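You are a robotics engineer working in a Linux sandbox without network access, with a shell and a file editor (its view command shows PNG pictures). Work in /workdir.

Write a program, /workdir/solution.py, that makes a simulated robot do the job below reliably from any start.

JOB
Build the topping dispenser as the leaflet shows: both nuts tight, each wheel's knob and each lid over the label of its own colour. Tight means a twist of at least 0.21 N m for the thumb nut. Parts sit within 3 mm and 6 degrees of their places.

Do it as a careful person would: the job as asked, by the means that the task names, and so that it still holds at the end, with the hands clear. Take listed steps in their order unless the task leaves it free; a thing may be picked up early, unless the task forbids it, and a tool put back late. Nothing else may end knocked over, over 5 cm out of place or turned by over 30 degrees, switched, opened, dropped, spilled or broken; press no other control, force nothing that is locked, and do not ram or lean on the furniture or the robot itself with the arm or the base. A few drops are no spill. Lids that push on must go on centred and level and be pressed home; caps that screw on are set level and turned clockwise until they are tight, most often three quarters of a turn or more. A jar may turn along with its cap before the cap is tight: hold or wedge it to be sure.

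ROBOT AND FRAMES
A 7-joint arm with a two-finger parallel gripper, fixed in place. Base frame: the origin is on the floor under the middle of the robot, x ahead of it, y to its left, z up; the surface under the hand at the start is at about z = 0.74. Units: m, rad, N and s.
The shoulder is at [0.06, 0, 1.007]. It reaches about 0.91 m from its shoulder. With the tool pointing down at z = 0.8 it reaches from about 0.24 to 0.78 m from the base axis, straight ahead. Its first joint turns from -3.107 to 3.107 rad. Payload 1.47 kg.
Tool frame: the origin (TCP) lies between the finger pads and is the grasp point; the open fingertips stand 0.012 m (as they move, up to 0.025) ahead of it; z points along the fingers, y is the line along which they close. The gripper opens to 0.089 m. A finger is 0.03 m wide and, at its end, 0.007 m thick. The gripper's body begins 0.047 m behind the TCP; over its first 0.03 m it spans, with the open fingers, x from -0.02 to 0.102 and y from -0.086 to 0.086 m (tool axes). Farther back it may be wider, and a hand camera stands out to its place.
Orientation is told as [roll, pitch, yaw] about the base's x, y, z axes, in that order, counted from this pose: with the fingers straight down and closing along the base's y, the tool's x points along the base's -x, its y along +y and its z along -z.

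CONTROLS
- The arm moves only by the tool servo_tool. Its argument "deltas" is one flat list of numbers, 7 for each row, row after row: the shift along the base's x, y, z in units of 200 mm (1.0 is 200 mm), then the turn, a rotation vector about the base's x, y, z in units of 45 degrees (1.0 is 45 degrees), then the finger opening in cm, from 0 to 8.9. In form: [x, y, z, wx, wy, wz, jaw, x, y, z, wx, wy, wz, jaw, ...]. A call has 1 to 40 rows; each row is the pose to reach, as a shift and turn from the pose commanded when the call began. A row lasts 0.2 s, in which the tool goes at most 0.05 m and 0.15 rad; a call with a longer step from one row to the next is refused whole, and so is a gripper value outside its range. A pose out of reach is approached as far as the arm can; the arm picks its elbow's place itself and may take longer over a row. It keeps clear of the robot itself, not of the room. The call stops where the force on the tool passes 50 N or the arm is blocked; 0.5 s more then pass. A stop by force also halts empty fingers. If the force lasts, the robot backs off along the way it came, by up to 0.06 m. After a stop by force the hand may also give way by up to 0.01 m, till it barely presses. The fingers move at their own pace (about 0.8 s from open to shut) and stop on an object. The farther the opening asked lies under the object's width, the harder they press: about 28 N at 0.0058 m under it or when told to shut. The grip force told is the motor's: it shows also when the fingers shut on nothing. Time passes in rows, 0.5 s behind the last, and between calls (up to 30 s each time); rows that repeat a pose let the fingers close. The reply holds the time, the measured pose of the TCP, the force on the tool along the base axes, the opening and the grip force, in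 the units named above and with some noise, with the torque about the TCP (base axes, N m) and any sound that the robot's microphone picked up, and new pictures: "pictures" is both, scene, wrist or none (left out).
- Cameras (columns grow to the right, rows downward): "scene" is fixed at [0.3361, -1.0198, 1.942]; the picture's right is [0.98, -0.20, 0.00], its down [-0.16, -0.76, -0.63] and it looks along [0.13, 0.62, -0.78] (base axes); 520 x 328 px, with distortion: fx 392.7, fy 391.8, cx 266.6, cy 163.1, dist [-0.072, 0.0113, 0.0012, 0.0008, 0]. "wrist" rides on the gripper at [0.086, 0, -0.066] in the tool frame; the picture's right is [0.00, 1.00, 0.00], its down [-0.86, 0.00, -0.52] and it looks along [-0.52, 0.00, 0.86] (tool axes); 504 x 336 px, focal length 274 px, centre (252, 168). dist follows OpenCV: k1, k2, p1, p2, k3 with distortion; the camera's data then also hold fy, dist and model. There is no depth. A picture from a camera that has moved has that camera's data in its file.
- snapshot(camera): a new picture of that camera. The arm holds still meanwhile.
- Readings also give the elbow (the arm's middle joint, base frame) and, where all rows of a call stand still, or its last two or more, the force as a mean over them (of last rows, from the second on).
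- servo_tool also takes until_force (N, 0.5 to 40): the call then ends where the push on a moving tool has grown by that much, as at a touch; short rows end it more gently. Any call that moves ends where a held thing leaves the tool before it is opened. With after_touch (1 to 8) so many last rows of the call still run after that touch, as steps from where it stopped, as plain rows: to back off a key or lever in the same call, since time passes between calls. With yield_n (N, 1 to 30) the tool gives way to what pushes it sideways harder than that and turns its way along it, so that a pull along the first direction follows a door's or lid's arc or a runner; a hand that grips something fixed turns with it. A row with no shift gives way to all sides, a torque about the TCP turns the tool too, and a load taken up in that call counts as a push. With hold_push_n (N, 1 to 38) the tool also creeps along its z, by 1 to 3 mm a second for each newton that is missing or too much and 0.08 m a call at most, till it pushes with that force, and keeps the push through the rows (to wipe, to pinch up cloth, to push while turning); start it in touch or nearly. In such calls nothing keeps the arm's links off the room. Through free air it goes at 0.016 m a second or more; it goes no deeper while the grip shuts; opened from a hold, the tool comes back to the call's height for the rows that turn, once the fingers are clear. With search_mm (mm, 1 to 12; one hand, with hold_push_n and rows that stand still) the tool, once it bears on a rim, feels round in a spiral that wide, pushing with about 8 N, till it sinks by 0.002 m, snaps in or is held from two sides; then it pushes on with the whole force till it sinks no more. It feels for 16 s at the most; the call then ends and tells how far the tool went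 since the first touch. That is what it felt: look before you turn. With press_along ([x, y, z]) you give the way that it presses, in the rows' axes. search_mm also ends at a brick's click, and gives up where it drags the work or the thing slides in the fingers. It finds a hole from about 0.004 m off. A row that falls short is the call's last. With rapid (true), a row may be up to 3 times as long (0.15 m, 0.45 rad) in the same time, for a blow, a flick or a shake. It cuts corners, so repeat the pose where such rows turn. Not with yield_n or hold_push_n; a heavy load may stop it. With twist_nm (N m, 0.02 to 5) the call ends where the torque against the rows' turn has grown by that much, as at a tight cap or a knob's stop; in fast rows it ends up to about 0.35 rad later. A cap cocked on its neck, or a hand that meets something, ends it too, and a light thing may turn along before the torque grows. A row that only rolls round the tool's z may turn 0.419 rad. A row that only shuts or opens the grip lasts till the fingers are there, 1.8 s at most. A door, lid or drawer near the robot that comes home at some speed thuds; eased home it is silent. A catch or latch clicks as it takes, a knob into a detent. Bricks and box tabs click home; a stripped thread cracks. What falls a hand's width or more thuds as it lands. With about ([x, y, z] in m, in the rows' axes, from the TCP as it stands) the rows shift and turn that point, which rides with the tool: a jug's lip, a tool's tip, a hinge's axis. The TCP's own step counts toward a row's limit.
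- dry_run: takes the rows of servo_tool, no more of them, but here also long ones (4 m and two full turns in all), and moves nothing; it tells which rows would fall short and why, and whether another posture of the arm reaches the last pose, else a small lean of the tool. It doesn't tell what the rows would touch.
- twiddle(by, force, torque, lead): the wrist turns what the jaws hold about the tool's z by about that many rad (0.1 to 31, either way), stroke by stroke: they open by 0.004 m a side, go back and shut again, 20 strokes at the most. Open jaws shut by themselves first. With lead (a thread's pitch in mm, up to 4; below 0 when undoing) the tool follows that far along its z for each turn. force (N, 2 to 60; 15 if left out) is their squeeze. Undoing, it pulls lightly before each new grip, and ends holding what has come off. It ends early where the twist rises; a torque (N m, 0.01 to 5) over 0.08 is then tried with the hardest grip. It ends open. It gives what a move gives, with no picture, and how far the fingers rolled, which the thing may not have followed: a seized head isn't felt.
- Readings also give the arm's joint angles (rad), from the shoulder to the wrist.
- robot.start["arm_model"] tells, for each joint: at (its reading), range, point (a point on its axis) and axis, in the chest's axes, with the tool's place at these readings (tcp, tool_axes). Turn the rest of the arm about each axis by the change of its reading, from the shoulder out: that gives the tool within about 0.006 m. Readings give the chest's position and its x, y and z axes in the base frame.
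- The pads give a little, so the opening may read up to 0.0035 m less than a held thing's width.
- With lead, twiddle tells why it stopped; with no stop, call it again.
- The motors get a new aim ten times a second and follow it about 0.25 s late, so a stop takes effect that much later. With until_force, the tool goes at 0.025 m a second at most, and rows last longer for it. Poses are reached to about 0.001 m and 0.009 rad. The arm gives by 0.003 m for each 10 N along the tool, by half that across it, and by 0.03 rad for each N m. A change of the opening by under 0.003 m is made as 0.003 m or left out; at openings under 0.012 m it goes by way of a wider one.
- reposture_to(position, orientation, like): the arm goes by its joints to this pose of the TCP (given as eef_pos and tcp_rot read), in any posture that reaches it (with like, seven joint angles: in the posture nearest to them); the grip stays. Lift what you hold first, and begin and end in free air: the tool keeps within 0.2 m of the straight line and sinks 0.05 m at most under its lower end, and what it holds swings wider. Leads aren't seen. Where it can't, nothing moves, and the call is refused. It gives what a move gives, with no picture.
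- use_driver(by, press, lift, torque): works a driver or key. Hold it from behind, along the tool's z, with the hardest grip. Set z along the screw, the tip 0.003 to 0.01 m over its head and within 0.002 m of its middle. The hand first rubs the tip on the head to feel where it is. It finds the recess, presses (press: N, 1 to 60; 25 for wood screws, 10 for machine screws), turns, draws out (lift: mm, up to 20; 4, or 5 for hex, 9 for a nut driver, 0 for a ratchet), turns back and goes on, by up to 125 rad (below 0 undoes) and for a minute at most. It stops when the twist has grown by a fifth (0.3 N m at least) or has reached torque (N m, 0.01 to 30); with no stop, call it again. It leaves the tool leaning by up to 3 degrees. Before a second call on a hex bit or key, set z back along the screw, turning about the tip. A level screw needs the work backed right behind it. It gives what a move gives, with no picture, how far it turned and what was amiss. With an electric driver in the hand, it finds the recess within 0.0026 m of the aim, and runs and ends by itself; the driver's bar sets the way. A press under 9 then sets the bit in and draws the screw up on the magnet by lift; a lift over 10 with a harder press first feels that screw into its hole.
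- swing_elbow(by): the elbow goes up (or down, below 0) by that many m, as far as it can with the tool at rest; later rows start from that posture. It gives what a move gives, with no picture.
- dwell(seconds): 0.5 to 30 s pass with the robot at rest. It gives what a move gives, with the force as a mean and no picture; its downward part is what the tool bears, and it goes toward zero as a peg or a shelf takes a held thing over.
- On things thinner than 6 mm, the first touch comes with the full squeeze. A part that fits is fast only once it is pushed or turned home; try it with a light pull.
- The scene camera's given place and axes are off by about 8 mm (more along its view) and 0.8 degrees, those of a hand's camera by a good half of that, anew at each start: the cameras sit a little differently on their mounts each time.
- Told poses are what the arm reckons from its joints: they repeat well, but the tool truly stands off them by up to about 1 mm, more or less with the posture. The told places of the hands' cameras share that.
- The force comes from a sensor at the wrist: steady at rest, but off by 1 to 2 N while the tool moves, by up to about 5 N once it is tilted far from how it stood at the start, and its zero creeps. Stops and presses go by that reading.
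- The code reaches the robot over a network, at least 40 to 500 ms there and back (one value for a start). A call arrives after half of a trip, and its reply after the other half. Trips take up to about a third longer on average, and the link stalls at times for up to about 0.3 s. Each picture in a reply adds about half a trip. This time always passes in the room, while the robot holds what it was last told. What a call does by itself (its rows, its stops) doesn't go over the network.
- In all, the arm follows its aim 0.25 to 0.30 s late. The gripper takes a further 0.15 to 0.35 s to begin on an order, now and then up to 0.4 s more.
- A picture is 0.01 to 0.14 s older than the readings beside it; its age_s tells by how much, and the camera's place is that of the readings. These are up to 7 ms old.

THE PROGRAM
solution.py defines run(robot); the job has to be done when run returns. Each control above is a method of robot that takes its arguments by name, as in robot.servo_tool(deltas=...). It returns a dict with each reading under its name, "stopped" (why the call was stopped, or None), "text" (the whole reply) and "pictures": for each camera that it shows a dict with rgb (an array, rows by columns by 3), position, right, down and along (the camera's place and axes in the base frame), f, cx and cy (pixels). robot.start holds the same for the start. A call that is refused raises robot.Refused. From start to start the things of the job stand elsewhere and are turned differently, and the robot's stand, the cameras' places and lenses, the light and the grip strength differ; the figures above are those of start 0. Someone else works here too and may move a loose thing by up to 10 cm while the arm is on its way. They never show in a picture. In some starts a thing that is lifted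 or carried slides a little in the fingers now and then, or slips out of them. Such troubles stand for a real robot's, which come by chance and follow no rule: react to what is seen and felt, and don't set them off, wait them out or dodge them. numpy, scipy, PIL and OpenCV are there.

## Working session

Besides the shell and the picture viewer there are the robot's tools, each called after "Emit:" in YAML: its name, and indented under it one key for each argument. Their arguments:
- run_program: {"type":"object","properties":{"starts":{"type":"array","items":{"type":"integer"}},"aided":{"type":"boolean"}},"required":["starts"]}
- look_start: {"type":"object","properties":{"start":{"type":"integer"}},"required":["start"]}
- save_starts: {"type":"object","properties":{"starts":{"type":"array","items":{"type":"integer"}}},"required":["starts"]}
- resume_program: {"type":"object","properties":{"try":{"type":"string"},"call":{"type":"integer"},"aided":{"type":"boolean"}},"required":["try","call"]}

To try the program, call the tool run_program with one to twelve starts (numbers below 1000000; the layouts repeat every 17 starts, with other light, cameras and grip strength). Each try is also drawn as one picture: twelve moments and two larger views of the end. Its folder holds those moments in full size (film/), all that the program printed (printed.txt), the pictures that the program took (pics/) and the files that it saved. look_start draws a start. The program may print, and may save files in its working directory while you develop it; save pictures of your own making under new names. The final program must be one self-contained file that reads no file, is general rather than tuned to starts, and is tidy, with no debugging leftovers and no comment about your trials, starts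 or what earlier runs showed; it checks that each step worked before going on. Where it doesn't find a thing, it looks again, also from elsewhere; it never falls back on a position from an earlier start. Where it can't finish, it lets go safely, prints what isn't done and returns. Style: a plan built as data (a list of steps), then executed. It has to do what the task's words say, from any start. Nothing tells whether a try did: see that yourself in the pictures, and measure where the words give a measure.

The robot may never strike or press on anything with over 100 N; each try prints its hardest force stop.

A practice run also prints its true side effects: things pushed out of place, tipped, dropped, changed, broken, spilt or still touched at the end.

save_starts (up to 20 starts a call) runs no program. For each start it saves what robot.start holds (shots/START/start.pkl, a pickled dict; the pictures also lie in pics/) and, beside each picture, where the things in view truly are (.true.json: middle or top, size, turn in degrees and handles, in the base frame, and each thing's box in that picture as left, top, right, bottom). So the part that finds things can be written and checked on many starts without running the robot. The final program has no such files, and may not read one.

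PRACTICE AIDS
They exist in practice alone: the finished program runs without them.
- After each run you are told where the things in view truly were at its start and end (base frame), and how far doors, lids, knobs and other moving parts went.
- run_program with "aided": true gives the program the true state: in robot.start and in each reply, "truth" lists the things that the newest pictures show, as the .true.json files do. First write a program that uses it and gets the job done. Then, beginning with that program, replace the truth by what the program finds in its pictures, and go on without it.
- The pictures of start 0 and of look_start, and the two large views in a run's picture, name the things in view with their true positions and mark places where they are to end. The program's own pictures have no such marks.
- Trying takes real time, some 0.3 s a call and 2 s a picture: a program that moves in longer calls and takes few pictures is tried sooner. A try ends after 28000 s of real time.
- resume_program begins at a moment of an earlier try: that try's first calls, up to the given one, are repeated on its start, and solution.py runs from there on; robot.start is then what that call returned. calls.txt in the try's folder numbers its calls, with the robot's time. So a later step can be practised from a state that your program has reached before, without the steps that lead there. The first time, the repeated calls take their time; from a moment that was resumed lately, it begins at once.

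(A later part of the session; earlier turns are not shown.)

Emit:
run_program:
  starts: [102,104,105,107,108,109,110,111,113,114,115,118]

```text
start 102: the program ran to its end; ended at 1287 s after 467 calls; force stops 0; side effects: none; picture: runs/014_start102/film.png
truly, at the start (base frame, m): dispenser stand middle [0.502, -0.001, 0.801], turned -80.0 degrees; crumb tray middle [0.544, -0.352, 0.748], turned -80.0 degrees; tray grate middle [0.654, -0.372, 0.749], turned -63.0 degrees; bridge plate middle [0.387, -0.041, 0.756], turned -79.0 degrees; chute middle [0.308, 0.403, 0.77], turned -67.0 degrees; purple paddle wheel middle [0.553, -0.56, 0.757], turned 179.0 degrees; hopper middle [0.521, 0.353, 0.789], turned 9.0 degrees; purple hopper lid middle [0.639, 0.061, 0.752], turned -55.0 degrees; chute middle [0.616, 0.294, 0.77], turned 116.0 degrees; orange paddle wheel middle [0.44, -0.467, 0.757], turned -76.0 degrees; hopper middle [0.344, 0.203, 0.789], turned -2.0 degrees; orange hopper lid middle [0.718, 0.437, 0.752], turned -143.0 degrees; chute middle [0.326, 0.293, 0.77], turned 4.0 degrees; green paddle wheel middle [0.438, -0.32, 0.757], turned -27.0 degrees; hopper middle [0.489, 0.229, 0.789], turned -86.0 degrees; green hopper lid middle [0.415, 0.345, 0.752], turned -79.0 degrees
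truly, at the end (base frame, m): dispenser stand middle [0.501, -0.001, 0.801], turned -79.0 degrees; crumb tray middle [0.509, 0.0, 0.762], turned -79.0 degrees; tray grate middle [0.509, 0.0, 0.767], turned -79.0 degrees; bridge plate middle [0.509, -0.001, 0.844], turned -79.0 degrees; chute middle [0.51, -0.001, 0.856], turned -80.0 degrees; purple paddle wheel middle [0.486, 0.077, 0.872], turned -79.0 degrees; hopper middle [0.495, 0.078, 0.927], turned -80.0 degrees; purple hopper lid middle [0.495, 0.078, 0.981], turned -80.0 degrees; chute middle [0.495, 0.078, 0.856], turned 100.0 degrees; orange paddle wheel middle [0.502, -0.003, 0.872], turned -80.0 degrees; hopper middle [0.525, -0.079, 0.927], turned -80.0 degrees; orange hopper lid middle [0.51, -0.001, 0.981], turned 100.0 degrees; green paddle wheel middle [0.516, -0.081, 0.872], turned -80.0 degrees; hopper middle [0.51, -0.001, 0.927], turned -80.0 degrees; green hopper lid middle [0.525, -0.08, 0.981], turned -80.0 degrees; thumb nut middle [0.537, -0.145, 0.856], turned 121.0 degrees
mount the paddle wheel at -80 mm along the stand: the stand is not where it was
mount the paddle wheel at -80 mm along the stand: something is in the way where the paddle wheel was to be put down
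mount the paddle wheel at -80 mm along the stand: something is in the way where the paddle wheel was to be put down
mount the paddle wheel at -80 mm along the stand: the part slipped out of the fingers
mount the paddle wheel at 80 mm along the stand: the stand is not where it was
mount the hopper at 80 mm along the stand: the part slipped out of the fingers
The dispenser is built.

start 104: the program ran to its end; ended at 1333 s after 469 calls; force stops 0; side effects: none; picture: runs/014_start104/film.png
truly, at the start (base frame, m): dispenser stand middle [0.592, -0.021, 0.801], turned -78.0 degrees; crumb tray middle [0.621, -0.402, 0.748], turned -78.0 degrees; tray grate middle [0.748, -0.346, 0.749], turned 110.0 degrees; bridge plate middle [0.442, -0.083, 0.756], turned -84.0 degrees; chute middle [0.501, 0.201, 0.77], turned -55.0 degrees; purple paddle wheel middle [0.514, -0.382, 0.757], turned -58.0 degrees; hopper middle [0.733, 0.317, 0.789], turned 175.0 degrees; purple hopper lid middle [0.421, 0.15, 0.752], turned 1.0 degrees; chute middle [0.621, 0.374, 0.77], turned -168.0 degrees; orange paddle wheel middle [0.491, -0.486, 0.757], turned 29.0 degrees; hopper middle [0.379, 0.291, 0.789], turned 5.0 degrees; orange hopper lid middle [0.706, 0.42, 0.752], turned -10.0 degrees; chute middle [0.702, 0.159, 0.77], turned -167.0 degrees; green paddle wheel middle [0.5, -0.298, 0.757], turned -92.0 degrees; hopper middle [0.605, 0.231, 0.789], turned -150.0 degrees; green hopper lid middle [0.464, 0.387, 0.752], turned -79.0 degrees
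truly, at the end (base frame, m): dispenser stand middle [0.591, -0.021, 0.801], turned -77.0 degrees; crumb tray middle [0.599, -0.019, 0.762], turned -77.0 degrees; tray grate middle [0.599, -0.019, 0.767], turned -77.0 degrees; bridge plate middle [0.6, -0.018, 0.844], turned -77.0 degrees; chute middle [0.6, -0.017, 0.856], turned -77.0 degrees; purple paddle wheel middle [0.573, 0.058, 0.872], turned -77.0 degrees; hopper middle [0.617, -0.096, 0.927], turned 102.0 degrees; purple hopper lid middle [0.583, 0.062, 0.981], turned -77.0 degrees; chute middle [0.617, -0.096, 0.856], turned -78.0 degrees; orange paddle wheel middle [0.591, -0.019, 0.872], turned -77.0 degrees; hopper middle [0.6, -0.017, 0.927], turned -77.0 degrees; orange hopper lid middle [0.601, -0.017, 0.981], turned -77.0 degrees; chute middle [0.582, 0.061, 0.856], turned 102.0 degrees; green paddle wheel middle [0.609, -0.098, 0.872], turned -78.0 degrees; hopper middle [0.583, 0.061, 0.927], turned 103.0 degrees; green hopper lid middle [0.617, -0.095, 0.981], turned -78.0 degrees
mount the chute at -80 mm along the stand: the part slipped out of the fingers
mount the paddle wheel at 0 mm along the stand: the paddle wheel does not sit in its place
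The dispenser is built.

start 105: the program ran to its end; ended at 861 s after 310 calls; force stops 2, the hardest at 88 N; side effects: none; picture: runs/014_start105/film.png
truly, at the start (base frame, m): dispenser stand middle [0.571, 0.013, 0.801], turned -93.0 degrees; crumb tray middle [0.512, -0.297, 0.748], turned -91.0 degrees; tray grate middle [0.608, -0.338, 0.749], turned -92.0 degrees; bridge plate middle [0.425, 0.089, 0.756], turned -96.0 degrees; chute middle [0.427, 0.413, 0.77], turned -119.0 degrees; purple paddle wheel middle [0.411, -0.251, 0.757], turned 49.0 degrees; hopper middle [0.725, 0.191, 0.789], turned -166.0 degrees; purple hopper lid middle [0.536, 0.253, 0.752], turned 178.0 degrees; chute middle [0.554, 0.341, 0.77], turned -102.0 degrees; orange paddle wheel middle [0.404, -0.493, 0.757], turned 111.0 degrees; hopper middle [0.703, 0.34, 0.789], turned 135.0 degrees; orange hopper lid middle [0.561, 0.429, 0.752], turned 69.0 degrees; chute middle [0.437, 0.311, 0.77], turned 152.0 degrees; green paddle wheel middle [0.725, -0.344, 0.757], turned 82.0 degrees; hopper middle [0.72, -0.081, 0.789], turned -54.0 degrees; green hopper lid middle [0.836, 0.319, 0.752], turned -147.0 degrees
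truly, at the end (base frame, m): dispenser stand middle [0.564, 0.012, 0.801], turned -94.0 degrees; crumb tray middle [0.519, -0.307, 0.748], turned 80.0 degrees; tray grate middle [0.608, -0.338, 0.749], turned -92.0 degrees; bridge plate middle [0.425, 0.089, 0.756], turned -96.0 degrees; chute middle [0.427, 0.413, 0.77], turned -119.0 degrees; purple paddle wheel middle [0.411, -0.251, 0.757], turned 49.0 degrees; hopper middle [0.725, 0.191, 0.789], turned -166.0 degrees; purple hopper lid middle [0.536, 0.253, 0.752], turned 178.0 degrees; chute middle [0.554, 0.341, 0.77], turned -102.0 degrees; orange paddle wheel middle [0.404, -0.493, 0.757], turned 111.0 degrees; hopper middle [0.703, 0.34, 0.789], turned 135.0 degrees; orange hopper lid middle [0.561, 0.429, 0.752], turned 69.0 degrees; chute middle [0.437, 0.311, 0.77], turned 152.0 degrees; green paddle wheel middle [0.725, -0.344, 0.757], turned 82.0 degrees; hopper middle [0.72, -0.081, 0.789], turned -54.0 degrees; green hopper lid middle [0.836, 0.319, 0.752], turned -147.0 degrees
mount the crumb tray at 0 mm along the stand: the crumb tray was not between the fingers
mount the crumb tray at 0 mm along the stand: the crumb tray does not go in
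mount the crumb tray at 0 mm along the stand: the crumb tray does not go in
mount the crumb tray at 0 mm along the stand: the stand is not where it was
mount the crumb tray at 0 mm along the stand: the crumb tray does not go in
mount the crumb tray at 0 mm along the stand: the crumb tray does not go in
Not done: mount the crumb tray at 0 mm along the stand; mount the grate at 0 mm along the stand; bring forward the parts behind the stand; mount the bridge plate at 0 mm along the stand; mount the thumb nut at -148 mm along the stand; mount the thumb nut at 148 mm along the stand; mount the chute at -80 mm along the stand; mount the chute at 0 mm along the stand; mount the chute at 80 mm along the stand; mount the paddle wheel at -80 mm along the stand; mount the paddle wheel at 0 mm along the stand; mount the paddle wheel at 80 mm along the stand; mount the hopper at -80 mm along the stand; mount the hopper at 0 mm along the stand; mount the hopper at 80 mm along the stand; mount the lid at -80 mm along the stand; mount the lid at 0 mm along the stand; mount the lid at 80 mm along the stand; inspect the dispenser.

start 107: the program ran to its end; ended at 62 s after 36 calls; force stops 0; side effects: none; picture: runs/014_start107/film.png
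truly, at the start (base frame, m): dispenser stand middle [0.569, 0.089, 0.801], turned -89.0 degrees; crumb tray middle [0.589, -0.253, 0.748], turned -86.0 degrees; tray grate middle [0.772, -0.286, 0.749], turned 173.0 degrees; bridge plate middle [0.407, 0.061, 0.756], turned -82.0 degrees; chute middle [0.345, 0.475, 0.77], turned 47.0 degrees; purple paddle wheel middle [0.483, -0.267, 0.757], turned 111.0 degrees; hopper middle [0.644, 0.533, 0.789], turned -173.0 degrees; purple hopper lid middle [0.37, 0.29, 0.752], turned 142.0 degrees; chute middle [0.385, 0.388, 0.77], turned 11.0 degrees; orange paddle wheel middle [0.482, -0.419, 0.757], turned -167.0 degrees; hopper middle [0.754, 0.348, 0.789], turned 25.0 degrees; orange hopper lid middle [0.553, 0.486, 0.752], turned 34.0 degrees; chute middle [0.695, 0.169, 0.77], turned 163.0 degrees; green paddle wheel middle [0.462, -0.152, 0.757], turned -112.0 degrees; hopper middle [0.636, 0.366, 0.789], turned -112.0 degrees; green hopper lid middle [0.479, 0.326, 0.752], turned 57.0 degrees
truly, at the end (base frame, m): dispenser stand middle [0.569, 0.089, 0.801], turned -89.0 degrees; crumb tray middle [0.589, -0.253, 0.748], turned -86.0 degrees; tray grate middle [0.772, -0.286, 0.749], turned 173.0 degrees; bridge plate middle [0.407, 0.061, 0.756], turned -82.0 degrees; chute middle [0.345, 0.475, 0.77], turned 47.0 degrees; purple paddle wheel middle [0.483, -0.267, 0.757], turned 111.0 degrees; hopper middle [0.644, 0.533, 0.789], turned -173.0 degrees; purple hopper lid middle [0.37, 0.29, 0.752], turned 142.0 degrees; chute middle [0.385, 0.388, 0.77], turned 11.0 degrees; orange paddle wheel middle [0.482, -0.419, 0.757], turned -167.0 degrees; hopper middle [0.754, 0.348, 0.789], turned 25.0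 degrees; orange hopper lid middle [0.553, 0.486, 0.752], turned 34.0 degrees; chute middle [0.695, 0.169, 0.77], turned 163.0 degrees; green paddle wheel middle [0.462, -0.152, 0.757], turned -112.0 degrees; hopper middle [0.636, 0.366, 0.789], turned -112.0 degrees; green hopper lid middle [0.479, 0.326, 0.752], turned 57.0 degrees
find the parts: a move ended early: the arm fell short
find the parts: a move ended early: the arm fell short
find the parts: a move ended early: the arm fell short
find the parts: a move ended early: the arm fell short
find the parts: a move ended early: the arm fell short
find the parts: a move ended early: the arm fell short
withdraw the hand: a move ended early: the arm fell short
withdraw the hand: a move ended early: the arm fell short
withdraw the hand: a move ended early: the arm fell short
withdraw the hand: a move ended early: the arm fell short
withdraw the hand: a move ended early: the arm fell short
withdraw the hand: a move ended early: the arm fell short
Not done: find the parts; mount the crumb tray at 0 mm along the stand; mount the grate at 0 mm along the stand; bring forward the parts behind the stand; mount the bridge plate at 0 mm along the stand; mount the thumb nut at -148 mm along the stand; mount the thumb nut at 148 mm along the stand; mount the chute at -80 mm along the stand; mount the chute at 0 mm along the stand; mount the chute at 80 mm along the stand; mount the paddle wheel at -80 mm along the stand; mount the paddle wheel at 0 mm along the stand; mount the paddle wheel at 80 mm along the stand; mount the hopper at -80 mm along the stand; mount the hopper at 0 mm along the stand; mount the hopper at 80 mm along the stand; mount the lid at -80 mm along the stand; mount the lid at 0 mm along the stand; mount the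 lid at 80 mm along the stand; inspect the dispenser.

start 108: the program ran to its end; ended at 1164 s after 409 calls; force stops 0; side effects: none; picture: runs/014_start108/film.png
truly, at the start (base frame, m): dispenser stand middle [0.462, 0.014, 0.801], turned -93.0 degrees; crumb tray middle [0.427, -0.294, 0.748], turned 84.0 degrees; tray grate middle [0.541, -0.365, 0.749], turned 103.0 degrees; bridge plate middle [0.313, 0.01, 0.756], turned -105.0 degrees; chute middle [0.414, 0.472, 0.77], turned -13.0 degrees; purple paddle wheel middle [0.292, -0.29, 0.757], turned -77.0 degrees; hopper middle [0.674, 0.414, 0.789], turned -91.0 degrees; purple hopper lid middle [0.593, 0.031, 0.752], turned -11.0 degrees; chute middle [0.425, 0.327, 0.77], turned 92.0 degrees; orange paddle wheel middle [0.331, -0.435, 0.757], turned -172.0 degrees; hopper middle [0.56, 0.333, 0.789], turned -94.0 degrees; orange hopper lid middle [0.501, 0.463, 0.752], turned -79.0 degrees; chute middle [0.384, 0.248, 0.77], turned -80.0 degrees; green paddle wheel middle [0.34, -0.216, 0.757], turned -103.0 degrees; hopper middle [0.532, 0.235, 0.789], turned -102.0 degrees; green hopper lid middle [0.687, 0.3, 0.752], turned -89.0 degrees
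truly, at the end (base frame, m): dispenser stand middle [0.459, 0.014, 0.801], turned -93.0 degrees; crumb tray middle [0.468, 0.014, 0.762], turned 87.0 degrees; tray grate middle [0.468, 0.014, 0.767], turned 87.0 degrees; bridge plate middle [0.468, 0.014, 0.844], turned -93.0 degrees; chute middle [0.473, 0.094, 0.856], turned -93.0 degrees; purple paddle wheel middle [0.464, 0.095, 0.872], turned -93.0 degrees; hopper middle [0.463, -0.067, 0.927], turned -93.0 degrees; purple hopper lid middle [0.473, 0.094, 0.981], turned -94.0 degrees; chute middle [0.463, -0.067, 0.856], turned 87.0 degrees; orange paddle wheel middle [0.459, 0.014, 0.872], turned -93.0 degrees; hopper middle [0.468, 0.013, 0.927], turned -94.0 degrees; orange hopper lid middle [0.468, 0.013, 0.981], turned -94.0 degrees; chute middle [0.468, 0.013, 0.856], turned -93.0 degrees; green paddle wheel middle [0.454, -0.066, 0.872], turned -93.0 degrees; hopper middle [0.473, 0.094, 0.927], turned -93.0 degrees; green hopper lid middle [0.463, -0.067, 0.981], turned -93.0 degrees
mount the crumb tray at 0 mm along the stand: the crumb tray does not go in
The dispenser is built.

start 109: the program ran to its end; ended at 1152 s after 384 calls; force stops 0; side effects: none; picture: runs/014_start109/film.png
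truly, at the start (base frame, m): dispenser stand middle [0.574, 0.067, 0.801], turned -98.0 degrees; crumb tray middle [0.569, -0.305, 0.748], turned -90.0 degrees; tray grate middle [0.762, -0.288, 0.749], turned -11.0 degrees; bridge plate middle [0.425, 0.077, 0.756], turned -92.0 degrees; chute middle [0.498, 0.455, 0.77], turned 75.0 degrees; purple paddle wheel middle [0.434, -0.289, 0.757], turned -95.0 degrees; hopper middle [0.701, 0.404, 0.789], turned -174.0 degrees; purple hopper lid middle [0.761, 0.276, 0.752], turned 141.0 degrees; chute middle [0.448, 0.383, 0.77], turned -100.0 degrees; orange paddle wheel middle [0.451, -0.437, 0.757], turned 148.0 degrees; hopper middle [0.583, 0.417, 0.789], turned 97.0 degrees; orange hopper lid middle [0.812, 0.384, 0.752], turned -90.0 degrees; chute middle [0.464, 0.285, 0.77], turned -91.0 degrees; green paddle wheel middle [0.479, -0.19, 0.757], turned 164.0 degrees; hopper middle [0.553, 0.299, 0.789], turned -87.0 degrees; green hopper lid middle [0.757, 0.107, 0.752], turned -16.0 degrees
truly, at the end (base frame, m): dispenser stand middle [0.574, 0.067, 0.801], turned -98.0 degrees; crumb tray middle [0.581, 0.065, 0.762], turned -98.0 degrees; tray grate middle [0.581, 0.065, 0.767], turned 82.0 degrees; bridge plate middle [0.581, 0.065, 0.844], turned -98.0 degrees; chute middle [0.582, 0.064, 0.856], turned -98.0 degrees; purple paddle wheel middle [0.582, 0.145, 0.872], turned -98.0 degrees; hopper middle [0.571, -0.015, 0.927], turned -98.0 degrees; purple hopper lid middle [0.593, 0.144, 0.981], turned 82.0 degrees; chute middle [0.592, 0.144, 0.856], turned -98.0 degrees; orange paddle wheel middle [0.572, 0.065, 0.872], turned -97.0 degrees; hopper middle [0.592, 0.144, 0.927], turned 82.0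 degrees; orange hopper lid middle [0.582, 0.064, 0.981], turned -97.0 degrees; chute middle [0.571, -0.015, 0.856], turned 82.0 degrees; green paddle wheel middle [0.562, -0.013, 0.872], turned -98.0 degrees; hopper middle [0.582, 0.064, 0.927], turned -97.0 degrees; green hopper lid middle [0.571, -0.015, 0.981], turned -98.0 degrees
The dispenser is built.

start 110: the program ran to its end; ended at 1195 s after 405 calls; force stops 0; side effects: none; picture: runs/014_start110/film.png
truly, at the start (base frame, m): dispenser stand middle [0.484, 0.022, 0.801], turned -90.0 degrees; crumb tray middle [0.555, -0.42, 0.748], turned 90.0 degrees; tray grate middle [0.727, -0.332, 0.749], turned -35.0 degrees; bridge plate middle [0.352, 0.024, 0.756], turned -86.0 degrees; chute middle [0.66, 0.405, 0.77], turned -66.0 degrees; purple paddle wheel middle [0.401, -0.341, 0.757], turned -96.0 degrees; hopper middle [0.564, 0.496, 0.789], turned 105.0 degrees; purple hopper lid middle [0.521, 0.272, 0.752], turned -40.0 degrees; chute middle [0.423, 0.247, 0.77], turned 150.0 degrees; orange paddle wheel middle [0.394, -0.487, 0.757], turned 84.0 degrees; hopper middle [0.559, 0.401, 0.789], turned 75.0 degrees; orange hopper lid middle [0.434, 0.366, 0.752], turned 7.0 degrees; chute middle [0.334, 0.271, 0.77], turned 3.0 degrees; green paddle wheel middle [0.404, -0.233, 0.757], turned 82.0 degrees; hopper middle [0.648, 0.259, 0.789], turned -91.0 degrees; green hopper lid middle [0.363, 0.479, 0.752], turned 107.0 degrees
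truly, at the end (base frame, m): dispenser stand middle [0.483, 0.022, 0.801], turned -90.0 degrees; crumb tray middle [0.491, 0.022, 0.762], turned 90.0 degrees; tray grate middle [0.491, 0.022, 0.767], turned 90.0 degrees; bridge plate middle [0.492, 0.022, 0.844], turned -90.0 degrees; chute middle [0.492, -0.058, 0.856], turned -90.0 degrees; purple paddle wheel middle [0.483, 0.102, 0.872], turned -90.0 degrees; hopper middle [0.492, -0.058, 0.927], turned 90.0 degrees; purple hopper lid middle [0.493, 0.102, 0.981], turned -90.0 degrees; chute middle [0.492, 0.102, 0.856], turned 90.0 degrees; orange paddle wheel middle [0.483, 0.022, 0.872], turned -90.0 degrees; hopper middle [0.493, 0.102, 0.927], turned 90.0 degrees; orange hopper lid middle [0.493, 0.022, 0.981], turned -90.0 degrees; chute middle [0.492, 0.022, 0.856], turned -90.0 degrees; green paddle wheel middle [0.483, -0.058, 0.872], turned -90.0 degrees; hopper middle [0.492, 0.022, 0.927], turned -90.0 degrees; green hopper lid middle [0.492, -0.059, 0.981], turned 90.0 degrees
mount the chute at 80 mm along the stand: the part slipped out of the fingers
mount the paddle wheel at 0 mm along the stand: the part slipped out of the fingers
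The dispenser is built.

start 111: the program ran to its end; ended at 1186 s after 425 calls; force stops 0; side effects: none; picture: runs/014_start111/film.png
truly, at the start (base frame, m): dispenser stand middle [0.571, 0.134, 0.801], turned -79.0 degrees; crumb tray middle [0.572, -0.19, 0.748], turned -90.0 degrees; tray grate middle [0.729, -0.186, 0.749], turned 135.0 degrees; bridge plate middle [0.386, 0.224, 0.756], turned -78.0 degrees; chute middle [0.365, 0.46, 0.77], turned 24.0 degrees; purple paddle wheel middle [0.429, -0.22, 0.757], turned -80.0 degrees; hopper middle [0.662, 0.609, 0.789], turned 97.0 degrees; purple hopper lid middle [0.701, 0.436, 0.752], turned -113.0 degrees; chute middle [0.469, 0.365, 0.77], turned -154.0 degrees; orange paddle wheel middle [0.474, -0.345, 0.757], turned 152.0 degrees; hopper middle [0.469, 0.47, 0.789], turned 10.0 degrees; orange hopper lid middle [0.495, 0.561, 0.752], turned -95.0 degrees; chute middle [0.391, 0.562, 0.77], turned -35.0 degrees; green paddle wheel middle [0.441, -0.056, 0.757], turned 2.0 degrees; hopper middle [0.564, 0.406, 0.789], turned -16.0 degrees; green hopper lid middle [0.706, 0.337, 0.752], turned -162.0 degrees
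truly, at the end (base frame, m): dispenser stand middle [0.571, 0.134, 0.801], turned -79.0 degrees; crumb tray middle [0.58, 0.135, 0.762], turned -79.0 degrees; tray grate middle [0.579, 0.135, 0.767], turned -79.0 degrees; bridge plate middle [0.58, 0.134, 0.844], turned -79.0 degrees; chute middle [0.581, 0.134, 0.856], turned -79.0 degrees; purple paddle wheel middle [0.556, 0.212, 0.872], turned -79.0 degrees; hopper middle [0.597, 0.056, 0.927], turned -79.0 degrees; purple hopper lid middle [0.565, 0.214, 0.981], turned -79.0 degrees; chute middle [0.596, 0.056, 0.856], turned 101.0 degrees; orange paddle wheel middle [0.571, 0.132, 0.872], turned -79.0 degrees; hopper middle [0.565, 0.214, 0.927], turned -79.0 degrees; orange hopper lid middle [0.581, 0.134, 0.981], turned -79.0 degrees; chute middle [0.565, 0.213, 0.856], turned -79.0 degrees; green paddle wheel middle [0.587, 0.054, 0.872], turned -79.0 degrees; hopper middle [0.581, 0.134, 0.927], turned -79.0 degrees; green hopper lid middle [0.597, 0.056, 0.981], turned 101.0 degrees
mount the grate at 0 mm along the stand: the grate could not be reached: the hand met something
The dispenser is built.

start 113: the program ran to its end; ended at 861 s after 292 calls; force stops 0; side effects: none; picture: runs/014_start113/film.png
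truly, at the start (base frame, m): dispenser stand middle [0.555, -0.061, 0.801], turned -100.0 degrees; crumb tray middle [0.438, -0.396, 0.748], turned -103.0 degrees; tray grate middle [0.525, -0.426, 0.749], turned -100.0 degrees; bridge plate middle [0.406, -0.081, 0.756], turned -98.0 degrees; chute middle [0.47, 0.283, 0.77], turned 63.0 degrees; purple paddle wheel middle [0.336, -0.342, 0.757], turned -155.0 degrees; hopper middle [0.835, 0.201, 0.789], turned -101.0 degrees; purple hopper lid middle [0.6, 0.24, 0.752], turned 139.0 degrees; chute middle [0.682, 0.319, 0.77], turned 52.0 degrees; orange paddle wheel middle [0.635, -0.336, 0.757], turned -27.0 degrees; hopper middle [0.773, 0.105, 0.789], turned 144.0 degrees; orange hopper lid middle [0.864, 0.291, 0.752], turned 98.0 degrees; chute middle [0.421, 0.139, 0.77], turned 65.0 degrees; green paddle wheel middle [0.306, -0.538, 0.757], turned 138.0 degrees; hopper middle [0.67, -0.213, 0.789], turned -48.0 degrees; green hopper lid middle [0.511, 0.365, 0.752], turned 161.0 degrees
truly, at the end (base frame, m): dispenser stand middle [0.553, -0.061, 0.801], turned -99.0 degrees; crumb tray middle [0.561, -0.062, 0.762], turned -100.0 degrees; tray grate middle [0.561, -0.062, 0.767], turned -100.0 degrees; bridge plate middle [0.562, -0.062, 0.844], turned -100.0 degrees; chute middle [0.47, 0.283, 0.77], turned 63.0 degrees; purple paddle wheel middle [0.336, -0.342, 0.757], turned -155.0 degrees; hopper middle [0.835, 0.201, 0.789], turned -101.0 degrees; purple hopper lid middle [0.6, 0.24, 0.752], turned 139.0 degrees; chute middle [0.682, 0.319, 0.77], turned 52.0 degrees; orange paddle wheel middle [0.635, -0.336, 0.757], turned -27.0 degrees; hopper middle [0.773, 0.105, 0.789], turned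 144.0 degrees; orange hopper lid middle [0.864, 0.291, 0.752], turned 98.0 degrees; chute middle [0.421, 0.139, 0.77], turned 65.0 degrees; green paddle wheel middle [0.306, -0.538, 0.757], turned 138.0 degrees; hopper middle [0.67, -0.213, 0.789], turned -48.0 degrees; green hopper lid middle [0.511, 0.365, 0.752], turned 161.0 degrees
mount the thumb nut at 148 mm along the stand: the thumb nut could not be reached: the hand met something
mount the thumb nut at 148 mm along the stand: the thumb nut could not be reached: the hand met something
mount the thumb nut at 148 mm along the stand: the thumb nut could not be reached: the hand met something
mount the thumb nut at 148 mm along the stand: the thumb nut could not be reached: the hand met something
mount the thumb nut at 148 mm along the stand: the thumb nut could not be reached: the hand met something
mount the thumb nut at 148 mm along the stand: the thumb nut could not be reached: the hand met something
Not done: mount the thumb nut at 148 mm along the stand; mount the chute at -80 mm along the stand; mount the chute at 0 mm along the stand; mount the chute at 80 mm along the stand; mount the paddle wheel at -80 mm along the stand; mount the paddle wheel at 0 mm along the stand; mount the paddle wheel at 80 mm along the stand; mount the hopper at -80 mm along the stand; mount the hopper at 0 mm along the stand; mount the hopper at 80 mm along the stand; mount the lid at -80 mm along the stand; mount the lid at 0 mm along the stand; mount the lid at 80 mm along the stand; inspect the dispenser.

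start 114: the program ran to its end; ended at 1321 s after 465 calls; force stops 0; side effects: none; picture: runs/014_start114/film.png
truly, at the start (base frame, m): dispenser stand middle [0.388, 0.289, 0.801], turned -80.0 degrees; crumb tray middle [0.454, -0.025, 0.748], turned -90.0 degrees; tray grate middle [0.648, 0.036, 0.749], turned 97.0 degrees; bridge plate middle [0.256, 0.323, 0.756], turned -78.0 degrees; chute middle [0.237, 0.604, 0.77], turned 2.0 degrees; purple paddle wheel middle [0.343, -0.041, 0.757], turned -84.0 degrees; hopper middle [0.404, 0.737, 0.789], turned 105.0 degrees; purple hopper lid middle [0.329, 0.507, 0.752], turned -78.0 degrees; chute middle [0.172, 0.525, 0.77], turned -90.0 degrees; orange paddle wheel middle [0.355, -0.19, 0.757], turned 158.0 degrees; hopper middle [0.449, 0.648, 0.789], turned -78.0 degrees; orange hopper lid middle [0.192, 0.692, 0.752], turned -107.0 degrees; chute middle [0.579, 0.397, 0.77], turned -54.0 degrees; green paddle wheel middle [0.293, 0.025, 0.757], turned -108.0 degrees; hopper middle [0.452, 0.552, 0.789], turned -73.0 degrees; green hopper lid middle [0.334, 0.627, 0.752], turned -91.0 degrees
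truly, at the end (base frame, m): dispenser stand middle [0.383, 0.286, 0.801], turned -80.0 degrees; crumb tray middle [0.391, 0.288, 0.762], turned -80.0 degrees; bridge plate middle [0.391, 0.287, 0.844], turned -80.0 degrees; chute middle [0.391, 0.288, 0.856], turned -80.0 degrees; purple paddle wheel middle [0.366, 0.365, 0.872], turned -79.0 degrees; hopper middle [0.405, 0.209, 0.927], turned -80.0 degrees; purple hopper lid middle [0.376, 0.367, 0.981], turned -79.0 degrees; orange paddle wheel middle [0.382, 0.286, 0.872], turned -80.0 degrees; hopper middle [0.391, 0.288, 0.927], turned -80.0 degrees; orange hopper lid middle [0.391, 0.289, 0.981], turned -80.0 degrees; chute middle [0.377, 0.366, 0.856], turned -79.0 degrees; green paddle wheel middle [0.397, 0.207, 0.872], turned -80.0 degrees; hopper middle [0.377, 0.367, 0.927], turned -79.0 degrees; green hopper lid middle [0.405, 0.21, 0.981], turned -80.0 degrees; thumb nut middle [0.417, 0.142, 0.856], turned -1.0 degrees; bridge rest middle [0.256, 0.323, 0.746], turned -78.0 degrees
mount the crumb tray at 0 mm along the stand: the crumb tray does not go in
The dispenser is built.

start 115: the program ran to its end; ended at 1396 s after 465 calls; force stops 0; side effects: none; picture: runs/014_start115/film.png
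truly, at the start (base frame, m): dispenser stand middle [0.343, -0.383, 0.801], turned -143.0 degrees; crumb tray middle [0.024, -0.592, 0.748], turned -142.0 degrees; tray grate middle [0.118, -0.632, 0.749], turned -146.0 degrees; bridge plate middle [0.249, -0.28, 0.756], turned -143.0 degrees; chute middle [0.76, -0.431, 0.77], turned -49.0 degrees; purple paddle wheel middle [0.042, -0.483, 0.757], turned 123.0 degrees; hopper middle [0.579, -0.026, 0.789], turned -131.0 degrees; purple hopper lid middle [0.379, -0.55, 0.752], turned 72.0 degrees; chute middle [0.5, -0.097, 0.77], turned 153.0 degrees; orange paddle wheel middle [-0.118, -0.559, 0.757], turned 157.0 degrees; hopper middle [0.645, -0.356, 0.789], turned 24.0 degrees; orange hopper lid middle [0.662, -0.158, 0.752], turned -51.0 degrees; chute middle [0.421, -0.14, 0.77], turned -135.0 degrees; green paddle wheel middle [0.027, -0.394, 0.757], turned 45.0 degrees; hopper middle [0.69, -0.258, 0.789], turned 128.0 degrees; green hopper lid middle [0.544, -0.24, 0.752], turned -9.0 degrees
truly, at the end (base frame, m): dispenser stand middle [0.343, -0.383, 0.801], turned -143.0 degrees; crumb tray middle [0.347, -0.389, 0.762], turned -143.0 degrees; tray grate middle [0.348, -0.388, 0.767], turned -143.0 degrees; bridge plate middle [0.348, -0.388, 0.844], turned -143.0 degrees; chute middle [0.284, -0.437, 0.856], turned 37.0 degrees; purple paddle wheel middle [0.406, -0.333, 0.872], turned -143.0 degrees; hopper middle [0.348, -0.389, 0.927], turned -142.0 degrees; purple hopper lid middle [0.411, -0.34, 0.981], turned 37.0 degrees; chute middle [0.348, -0.389, 0.856], turned -143.0 degrees; orange paddle wheel middle [0.341, -0.382, 0.872], turned -143.0 degrees; hopper middle [0.284, -0.438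, 0.927], turned 37.0 degrees; orange hopper lid middle [0.348, -0.39, 0.981], turned -142.0 degrees; chute middle [0.412, -0.34, 0.856], turned -143.0 degrees; hopper middle [0.411, -0.34, 0.927], turned 37.0 degrees; green hopper lid middle [0.284, -0.438, 0.981], turned 37.0 degrees; thumb nut middle [0.23, -0.479, 0.856], turned 125.0 degrees
mount the grate at 0 mm along the stand: the grate does not sit in its place
mount the thumb nut at 148 mm along the stand: the thumb nut was not between the fingers
The dispenser is built.

start 118: the program ran to its end; ended at 1077 s after 345 calls; force stops 0; side effects: none; picture: runs/014_start118/film.png
truly, at the start (base frame, m): dispenser stand middle [0.588, 0.048, 0.801], turned -96.0 degrees; crumb tray middle [0.604, -0.324, 0.748], turned -70.0 degrees; tray grate middle [0.737, -0.311, 0.749], turned -79.0 degrees; bridge plate middle [0.425, 0.008, 0.756], turned -83.0 degrees; chute middle [0.431, 0.489, 0.77], turned -150.0 degrees; purple paddle wheel middle [0.428, -0.272, 0.757], turned -50.0 degrees; hopper middle [0.632, 0.426, 0.789], turned -89.0 degrees; purple hopper lid middle [0.591, 0.297, 0.752], turned -84.0 degrees; chute middle [0.417, 0.376, 0.77], turned 147.0 degrees; orange paddle wheel middle [0.463, -0.355, 0.757], turned -88.0 degrees; hopper middle [0.691, 0.33, 0.789], turned 44.0 degrees; orange hopper lid middle [0.526, 0.491, 0.752], turned 146.0 degrees; chute middle [0.418, 0.282, 0.77], turned -100.0 degrees; green paddle wheel middle [0.446, -0.459, 0.757], turned 154.0 degrees; hopper middle [0.856, 0.333, 0.789], turned 113.0 degrees; green hopper lid middle [0.515, 0.387, 0.752], turned -88.0 degrees
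truly, at the end (base frame, m): dispenser stand middle [0.588, 0.048, 0.801], turned -96.0 degrees; crumb tray middle [0.596, 0.048, 0.762], turned 84.0 degrees; tray grate middle [0.595, 0.048, 0.767], turned -96.0 degrees; bridge plate middle [0.597, 0.048, 0.844], turned -96.0 degrees; chute middle [0.587, -0.032, 0.856], turned 83.0 degrees; purple paddle wheel middle [0.597, 0.129, 0.872], turned -97.0 degrees; hopper middle [0.587, -0.032, 0.927], turned -97.0 degrees; purple hopper lid middle [0.605, 0.127, 0.981], turned -96.0 degrees; chute middle [0.606, 0.127, 0.856], turned 84.0 degrees; orange paddle wheel middle [0.587, 0.049, 0.872], turned -97.0 degrees; hopper middle [0.597, 0.048, 0.927], turned 83.0 degrees; orange hopper lid middle [0.597, 0.048, 0.981], turned 83.0 degrees; chute middle [0.597, 0.048, 0.856], turned -97.0 degrees; green paddle wheel middle [0.578, -0.031, 0.872], turned -97.0 degrees; hopper middle [0.605, 0.127, 0.927], turned 84.0 degrees; green hopper lid middle [0.587, -0.032, 0.981], turned -97.0 degrees
The dispenser is built.
```

```bash
cd /workdir; cat dev/notes.sh; head -c 9000 runs/014_start105/note.txt | cut -c1-300
```

```text
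#!/bin/bash
sed -E 's/ \| joints allow a turn[^]]*\]//; s/the force on the tool changed by as much as was asked.*/TOUCH/; s/contact_force/F/; s/ \| torque: \[[^]]*\]//; s/  +/ /g' /workdir/runs/$1/note.txt | cut -c1-${2:-230}
[0]   straighten [0.475, 0.005, 0.075, 1.794, 0.0, 1.34, -2.59]
[20] cal 0.86 [-0.3 -2.5 11.5] [-0.1 -0.2 -0.2] (571.2,12.2,738.1) yaw -93.1 tilt 0.0
[45] stock missing [] leaflet
[45] MOUNT crumb tray 0 t 89.2
[45]  pick crumb tray (513.2,-298.3,738.1) yaw 88.5 tilt 0.0 cost 0.0 w 0.058 polar [-0.582  0.543  0.764  1.016  0.     0.   ]
[49]   fit crumb tray [0.7 1.  0. ] [-0.  -0.   0.3] 0.83 | in stand (312.4,-42.3,0.0) yaw -178.2 tilt 0.0
[50]   feel short 0.0 [ 0.6 -0.6 -0. ] [-0.2 -0.1 -0.2] contact_force: [0.0, -0.2, 0.1] | torque: [0.04, -0.01, 0.0] | opening: 0.0669 | joints allow a turn about the tool's z of: [2.618, -4.712]
[51] TROUBLE the crumb tray was not between the fingers
[51]  RECOVER None (512.8,-298.9,766.5) yaw -91.1 tilt 0.3 0.0483
[52]   straighten [-0.185, 0.433, -0.433, 1.918, 0.237, 0.84, 0.845]
[54]  SEARCH [ 0.512 -0.298  0.746]
[72]   review gone [] new [] missing ['crumb tray']
[72]   weigh crumb tray 51 0.60 [ 499. -350.  743.] t0 | 0.59 [ 499. -350.  743.] t0
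[80]   weigh crumb tray 52 0.70 [ 498. -351.  745.] t0 | 0.70 [ 498. -351.  745.] t0
[80]   FOUND crumb tray None 0.00 [ 498. -350.  746.] t0
[80] MOUNT crumb tray 0 t 193.5
[80]  pick crumb tray (498.3,-350.0,738.1) yaw -91.2 tilt 0.0 cost 0.0 w 0.058 polar [-0.674  0.561  0.764  0.918  0.     0.   ]
[84]   fit crumb tray [-1.  -0.4 -0. ] [ 0. -0. -0.] 0.82 | in stand (364.5,-53.8,0.0) yaw 1.8 tilt 0.0
[85]   feel short -0.1 [-0.  -0.2  0.1] [-0.   0.1  0.1] contact_force: [0.2, -0.1, -0.2] | torque: [0.02, 0.02, 0.02] | opening: 0.0669 | joints allow a turn about the tool's z of: [2.793, -4.538]
[87]   picked 0.0579 [-0.586, 0.494, -0.094, 1.855, 0.061, 0.796, 0.883]
[90]   grip crumb tray [ 0.1 -0.1 -0.6] [-0.  -0.4 -0.2] 0.75
[90]   disp [-0.  -0.8  0. ] [-0.  0.  0.] 0.76
[92]   feel short 8.0 [ 0.1  0.3 -8. ] [-0.1 -0.2 -0. ] contact_force: [0.0, 0.0, -0.3] | torque: [0.0, -0.01, 0.02] | opening: 0.0579 | joints allow a turn about the tool's z of: [5.236, -2.269] | stopped in row 4: the force on the tool changed by as much as was asked; the commanded pose now lies o
[93]   !! servo_tool 247.7 [0.5776, 0.0067, 0.7812] contact_force: [2.2, -0.7, 2.2] | mean force: [-1.2, -0.76, 6.42] | torque: [0.0, 0.03, -0.28] | opening: 0.0579 | joints allow a turn about the tool's z of: [5.236, -2.269] | the tool went since the first touch: [-0.0013, -0.0051, 0.0]
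[93]   push (8,) {'search_mm': 3.0} [-5.1 -0.9  0.1] [-0.1 -0.3  0.2] contact_force: [2.2, -0.7, 2.2] | mean force: [-1.2, -0.76, 6.42] | torque: [0.0, 0.03, -0.28] | opening: 0.0579 | joints allow a turn about the tool's z of: [5.236, -2.269] | the tool went since the first touch: [-0.0013, -0.0051
[93]   INSERTED crumb tray 3.9
[96]   grip crumb tray [0.4 0.  0. ] [-0.  -1.  -0.2] 0.75
[96]   disp [-0.1 -0.2  0. ] [-0.  0. -0.] 0.75
[98]   feel short 8.5 [ 0.2  0.9 -8.5] [ 0.1 -0.1  0.2] contact_force: [-0.3, 0.3, -0.1] | torque: [-0.02, -0.01, 0.0] | opening: 0.0579 | joints allow a turn about the tool's z of: [5.236, -2.269] | stopped in row 4: the force on the tool changed by as much as was asked; the commanded pose now lies
[99]   !! servo_tool 272.5 [0.5783, 0.0119, 0.7816] contact_force: [-7.5, 0.9, 7.0] | mean force: [-1.13, 0.06, 6.67] | torque: [-0.16, -0.1, -0.56] | opening: 0.0579 | joints allow a turn about the tool's z of: [5.236, -2.269] | the tool went since the first touch: [-0.0008, 0.0008, 0.0001]
[99]   push (8,) {'search_mm': 3.0} [ 0.5 -0.9  0.2] [ 0.2 -0.2 -0.1] contact_force: [-7.5, 0.9, 7.0] | mean force: [-1.13, 0.06, 6.67] | torque: [-0.16, -0.1, -0.56] | opening: 0.0579 | joints allow a turn about the tool's z of: [5.236, -2.269] | the tool went since the first touch: [-0.0008, 0.000
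[99]   INSERTED crumb tray 4.3
[102]   grip crumb tray [-0.2  0.1 -0.3] [ 0.   0.6 -0.1] 0.73
[102]   disp [ 0.1 -0.4  0. ] [-0.  0. -0.] 0.76
[104]   feel short 8.5 [-0.   0.7 -8.5] [-0.1 -0.1 -0.1] contact_force: [-0.9, 0.4, 0.9] | torque: [-0.13, 0.0, -0.08] | opening: 0.0579 | joints allow a turn about the tool's z of: [5.236, -2.269] | stopped in row 4: the force on the tool changed by as much as was asked; the commanded pose now lies
[105]   !! servo_tool 297.2 [0.5776, 0.0072, 0.7813] contact_force: [2.3, -3.1, 8.1] | mean force: [1.32, 0.39, 6.79] | torque: [-0.09, 0.11, -0.36] | opening: 0.0584 | joints allow a turn about the tool's z of: [5.236, -2.269] | the tool went since the first touch: [-0.0004, -0.0046, 0.0]
[105]   push (8,) {'search_mm': 3.0} [-4.1 -0.7  0.1] [-0.  0. -1.] contact_force: [2.3, -3.1, 8.1] | mean force: [1.32, 0.39, 6.79] | torque: [-0.09, 0.11, -0.36] | opening: 0.0584 | joints allow a turn about the tool's z of: [5.236, -2.269] | the tool went since the first touch: [-0.0004, -0.0046,
[105]   INSERTED crumb tray 4.3
[106] TROUBLE the crumb tray does not go in
[106]  RECOVER crumb tray (572.5,10.5,810.4) yaw 88.5 tilt 0.9 0.0584
[110]   feel short 2.7 [-0.3 -1.5 -2.7] [ 0.1  0.4 -0. ] contact_force: [0.0, -0.3, 0.7] | torque: [-0.03, -0.08, -0.02] | opening: 0.0584 | joints allow a turn about the tool's z of: [2.967, -4.538] | stopped in row 10: the force on the tool changed by as much as was asked; the commanded pose now l
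[112]   lowered (499.8,-307.4,738.1) yaw -80.0 tilt 0.0
[112]   straighten [-0.665, 0.375, 0.063, 1.96, -0.051, 0.801, 0.831]
[114]  SEARCH [ 0.498 -0.308  0.746]
[132]   review gone [] new [] missing []
[132] MOUNT crumb tray 0 t 351.9
[132]  pick crumb tray (499.8,-307.4,738.1) yaw -80.0 tilt 0.0 cost 0.0 w 0.058 polar [-0.61   0.537  0.764 -2.356  0.     0.   ]
[136]   fit crumb tray [ 0.2 -0.3  0. ] [-0.   0.  -0.5] 0.66 | in stand (323.1,-53.1,-0.0) yaw 12.6 tilt 0.0
[137]   feel short 0.1 [ 0.4  0.4 -0.1] [-0.   0.1  0. ] contact_force: [-0.3, 0.2, -0.4] | torque: [-0.04, -0.03, -0.01] | opening: 0.0669 | joints allow a turn about the tool's z of: [6.109, -1.396]
[139]   picked 0.0579 [-0.73, 0.431, 0.127, 1.957, -0.077, 0.759, -2.293]
[141]   grip crumb tray [ 0.1 -0.1 -0.6] [-0.  -0.4 -0.1] 0.76
[141]   disp [-0.1 -0.4  0. ] [-0.  0. -0.] 0.75
[143]   feel short 7.9 [ 0.6  0.1 -7.9] [-0.  -0.2 -0.1] contact_force: [-0.3, 1.4, -0.4] | torque: [-0.14, -0.02, -0.07] | opening: 0.0579 | joints allow a turn about the tool's z of: [5.236, -2.269] | stopped in row 4: the force on the tool changed by as much as was asked; the commanded pose now l
[144]   !! servo_tool 386.1 [0.5701, 0.0163, 0.7835] contact_force: [-1.5, -2.5, 10.0] | mean force: [0.68, 0.42, 6.65] | torque: [0.27, 0.02, -0.27] | opening: 0.0579 | joints allow a turn about the tool's z of: [5.236, -2.269] | the tool went since the first touch: [-0.0078, 0.0041, 0.0022]
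[144]   push (8,) {'search_mm': 3.0} [ 3.5 -7.7 -2.3] [0.3 0.5 0.8] contact_force: [-1.5, -2.5, 10.0] | mean force: [0.68, 0.42, 6.65] | torque: [0.27, 0.02, -0.27] | opening: 0.0579 | joints allow a turn about the tool's z of: [5.236, -2.269] | the tool went since the first touch: [-0.0078, 0.0041,
[144]   INSERTED crumb tray 6.2
[147]   grip crumb tray [ 0.2 -0.1 -0.3] [-0.1 -0.7 -0.1] 0.72
[147]   disp [ 0.1 -0.1  0. ] [-0.  0.  0.] 0.75
[149]   feel short 8.3 [ 1.2  0.7 -8.3] [-0.2 -0.2  0. ] contact_force: [0.2, 0.1, -0.6] | torque: [-0.03, -0.03, 0.03] | opening: 0.0579 | joints allow a turn about the tool's z of: [5.236, -2.269] | stopped in row 4: the force on the tool changed by as much as was asked; the commanded pose now lie
[150]   !! servo_tool 405.3 [0.577, 0.0123, 0.7818] contact_force: [0.2, 1.0, 0.6] | mean force: [-1.18, 0.73, 6.79] | torque: [-0.13, -0.01, -0.08] | opening: 0.0579 | joints allow a turn about the tool's z of: [5.236, -2.269] | the tool went since the first touch: [-0.001, -0.0003, 0.0003] | stops
[150]   push (8,) {'search_mm': 3.0} [-0.3 -1.2 -0.5] [0.2 0.5 0.2] contact_force: [0.2, 1.0, 0.6] | mean force: [-1.18, 0.73, 6.79] | torque: [-0.13, -0.01, -0.08] | opening: 0.0579 | joints allow a turn about the tool's z of: [5.236, -2.269] | the tool went since the first touch: [-0.001, -0.0003,
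[150]   INSERTED crumb tray 4.8
[151]   !! servo_tool 406.6 [0.5766, 0.0128, 0.8165] contact_force: [0.0, -0.1, -1.4] | torque: [0.04, 0.02, -0.01] | opening: 0.0579 | joints allow a turn about the tool's z of: [5.236, -2.269] | stops so far: 1, the hardest at 88 N
[152]   !! servo_tool 408.
```

```bash
cd /workdir; for r in runs/014_* runs/013_* runs/012_*; do echo -n "$(basename $r) $(grep -m1 ' cal ' $r/note.txt | cut -d' ' -f3-) : "; grep 'INSERTED crumb' $r/note.txt | awk '{printf "%s ", $NF}'; echo; done
```

```text
014_start102 0.87 [2.3 4.7 3.1] [-0.  -0.3 -0.4] (502.0,-1.1,740.6) yaw -80.0 tilt 0.0 : 0.7 
014_start104 0.88 [-4.4  3.  -6.4] [ 0.   0.1 -0. ] (591.9,-20.0,740.3) yaw -77.4 tilt 0.0 : -2.7 
014_start105 0.86 [-0.3 -2.5 11.5] [-0.1 -0.2 -0.2] (571.2,12.2,738.1) yaw -93.1 tilt 0.0 : 3.9 4.3 4.3 6.2 4.8 4.6 4.5 4.8 4.9 6.4 6.5 5.1 4.6 
014_start107 0.86 [-0.2  4.4  2.3] [ 0.1  0.3 -0.4] (569.0,88.6,741.2) yaw -88.6 tilt 0.0 : 
014_start108 0.85 [-0.1 -1.2 -3.6] [-0.2  0.   0.4] (461.2,13.7,740.3) yaw -93.6 tilt 0.0 : 2.9 3.1 2.9 1.6 
014_start109 0.47 [ 3.9 -0.5 -9.2] [-0.1  0.7 -0.1] (577.6,65.6,735.7) yaw 83.0 tilt 0.0 : 0.8 
014_start110 0.86 [-1.6 -2.5  0.1] [-0.2  0.3  0.2] (483.6,22.0,740.0) yaw -89.9 tilt 0.0 : 1.9 
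014_start111 0.52 [-3.7 -2.1 11. ] [-0.2 -0.5  0.9] (573.4,136.9,731.7) yaw -80.0 tilt 0.0 : 2.1 1.9 
014_start113 0.86 [-0.3 -0.1  1.2] [ 0.2 -0.   0.1] (555.8,-60.9,740.4) yaw -100.7 tilt 0.0 : 2.2 1.8 
014_start114 0.48 [-0.1 -1.7 -7. ] [-0.1  0.2  0.1] (392.9,289.2,740.3) yaw 99.9 tilt 0.0 : 2.4 2.5 3.4 2.4 2.2 1.7 
014_start115 0.42 [-4.   2.7 -8. ] [ 0.2  0.6 -0.4] (346.5,-387.0,734.5) yaw 38.1 tilt 0.0 : 2.7 2.6 1.2 
014_start118 0.88 [-1.8  2.3  4.6] [-0.2  0.1  0.1] (588.3,48.4,740.6) yaw -96.1 tilt 0.0 : 1.3 
013_start12 0.3 [ 2.7 -4.2 -0. ] [-0.8 -1.1 -0.3] (394.3,290.1,743.4) yaw 97.6 tilt 0.0 : 0.2 
013_start14 0.88 [-3.1  3.3 -0.9] [-0.  -0.1 -0. ] (578.5,-50.2,740.4) yaw -101.1 tilt 0.0 : 0.1 
013_start15 0.48 [2.8 0.6 1.7] [-0.4 -0.1  0.2] (481.5,22.6,739.9) yaw 79.9 tilt 0.0 : 0.3 
013_start7 0.88 [  2.1   6.7 -11. ] [ 0.2 -0.   0.3] (573.8,66.5,739.6) yaw -97.9 tilt 0.0 : 0.5 
013_start9 0.49 [4.4 1.5 7.4] [-0.5 -0.3  0.1] (572.2,142.5,741.8) yaw 100.8 tilt 0.0 : -0.2 
012_start1 0.86 [ 0.8 -5.9 -1.5] [-0.  -0.   0.1] (501.7,-23.0,739.4) yaw -85.5 tilt 0.0 : 1.1 
012_start10 0.83 [-1.4  2.3  4.1] [-0.   0.5  0.1] (501.1,-220.0,739.9) yaw -132.6 tilt 0.0 : 0.9 
012_start15 0.48 [2.2 0.9 1.7] [-0.4 -0.   0.2] (481.5,22.5,740.0) yaw 80.0 tilt 0.0 : 0.1 
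012_start4 0.87 [-0.9 -0.1 -6.8] [-0.4  0.6  0.4] (447.4,-323.6,739.3) yaw -92.6 tilt 0.0 : 1.9 
```

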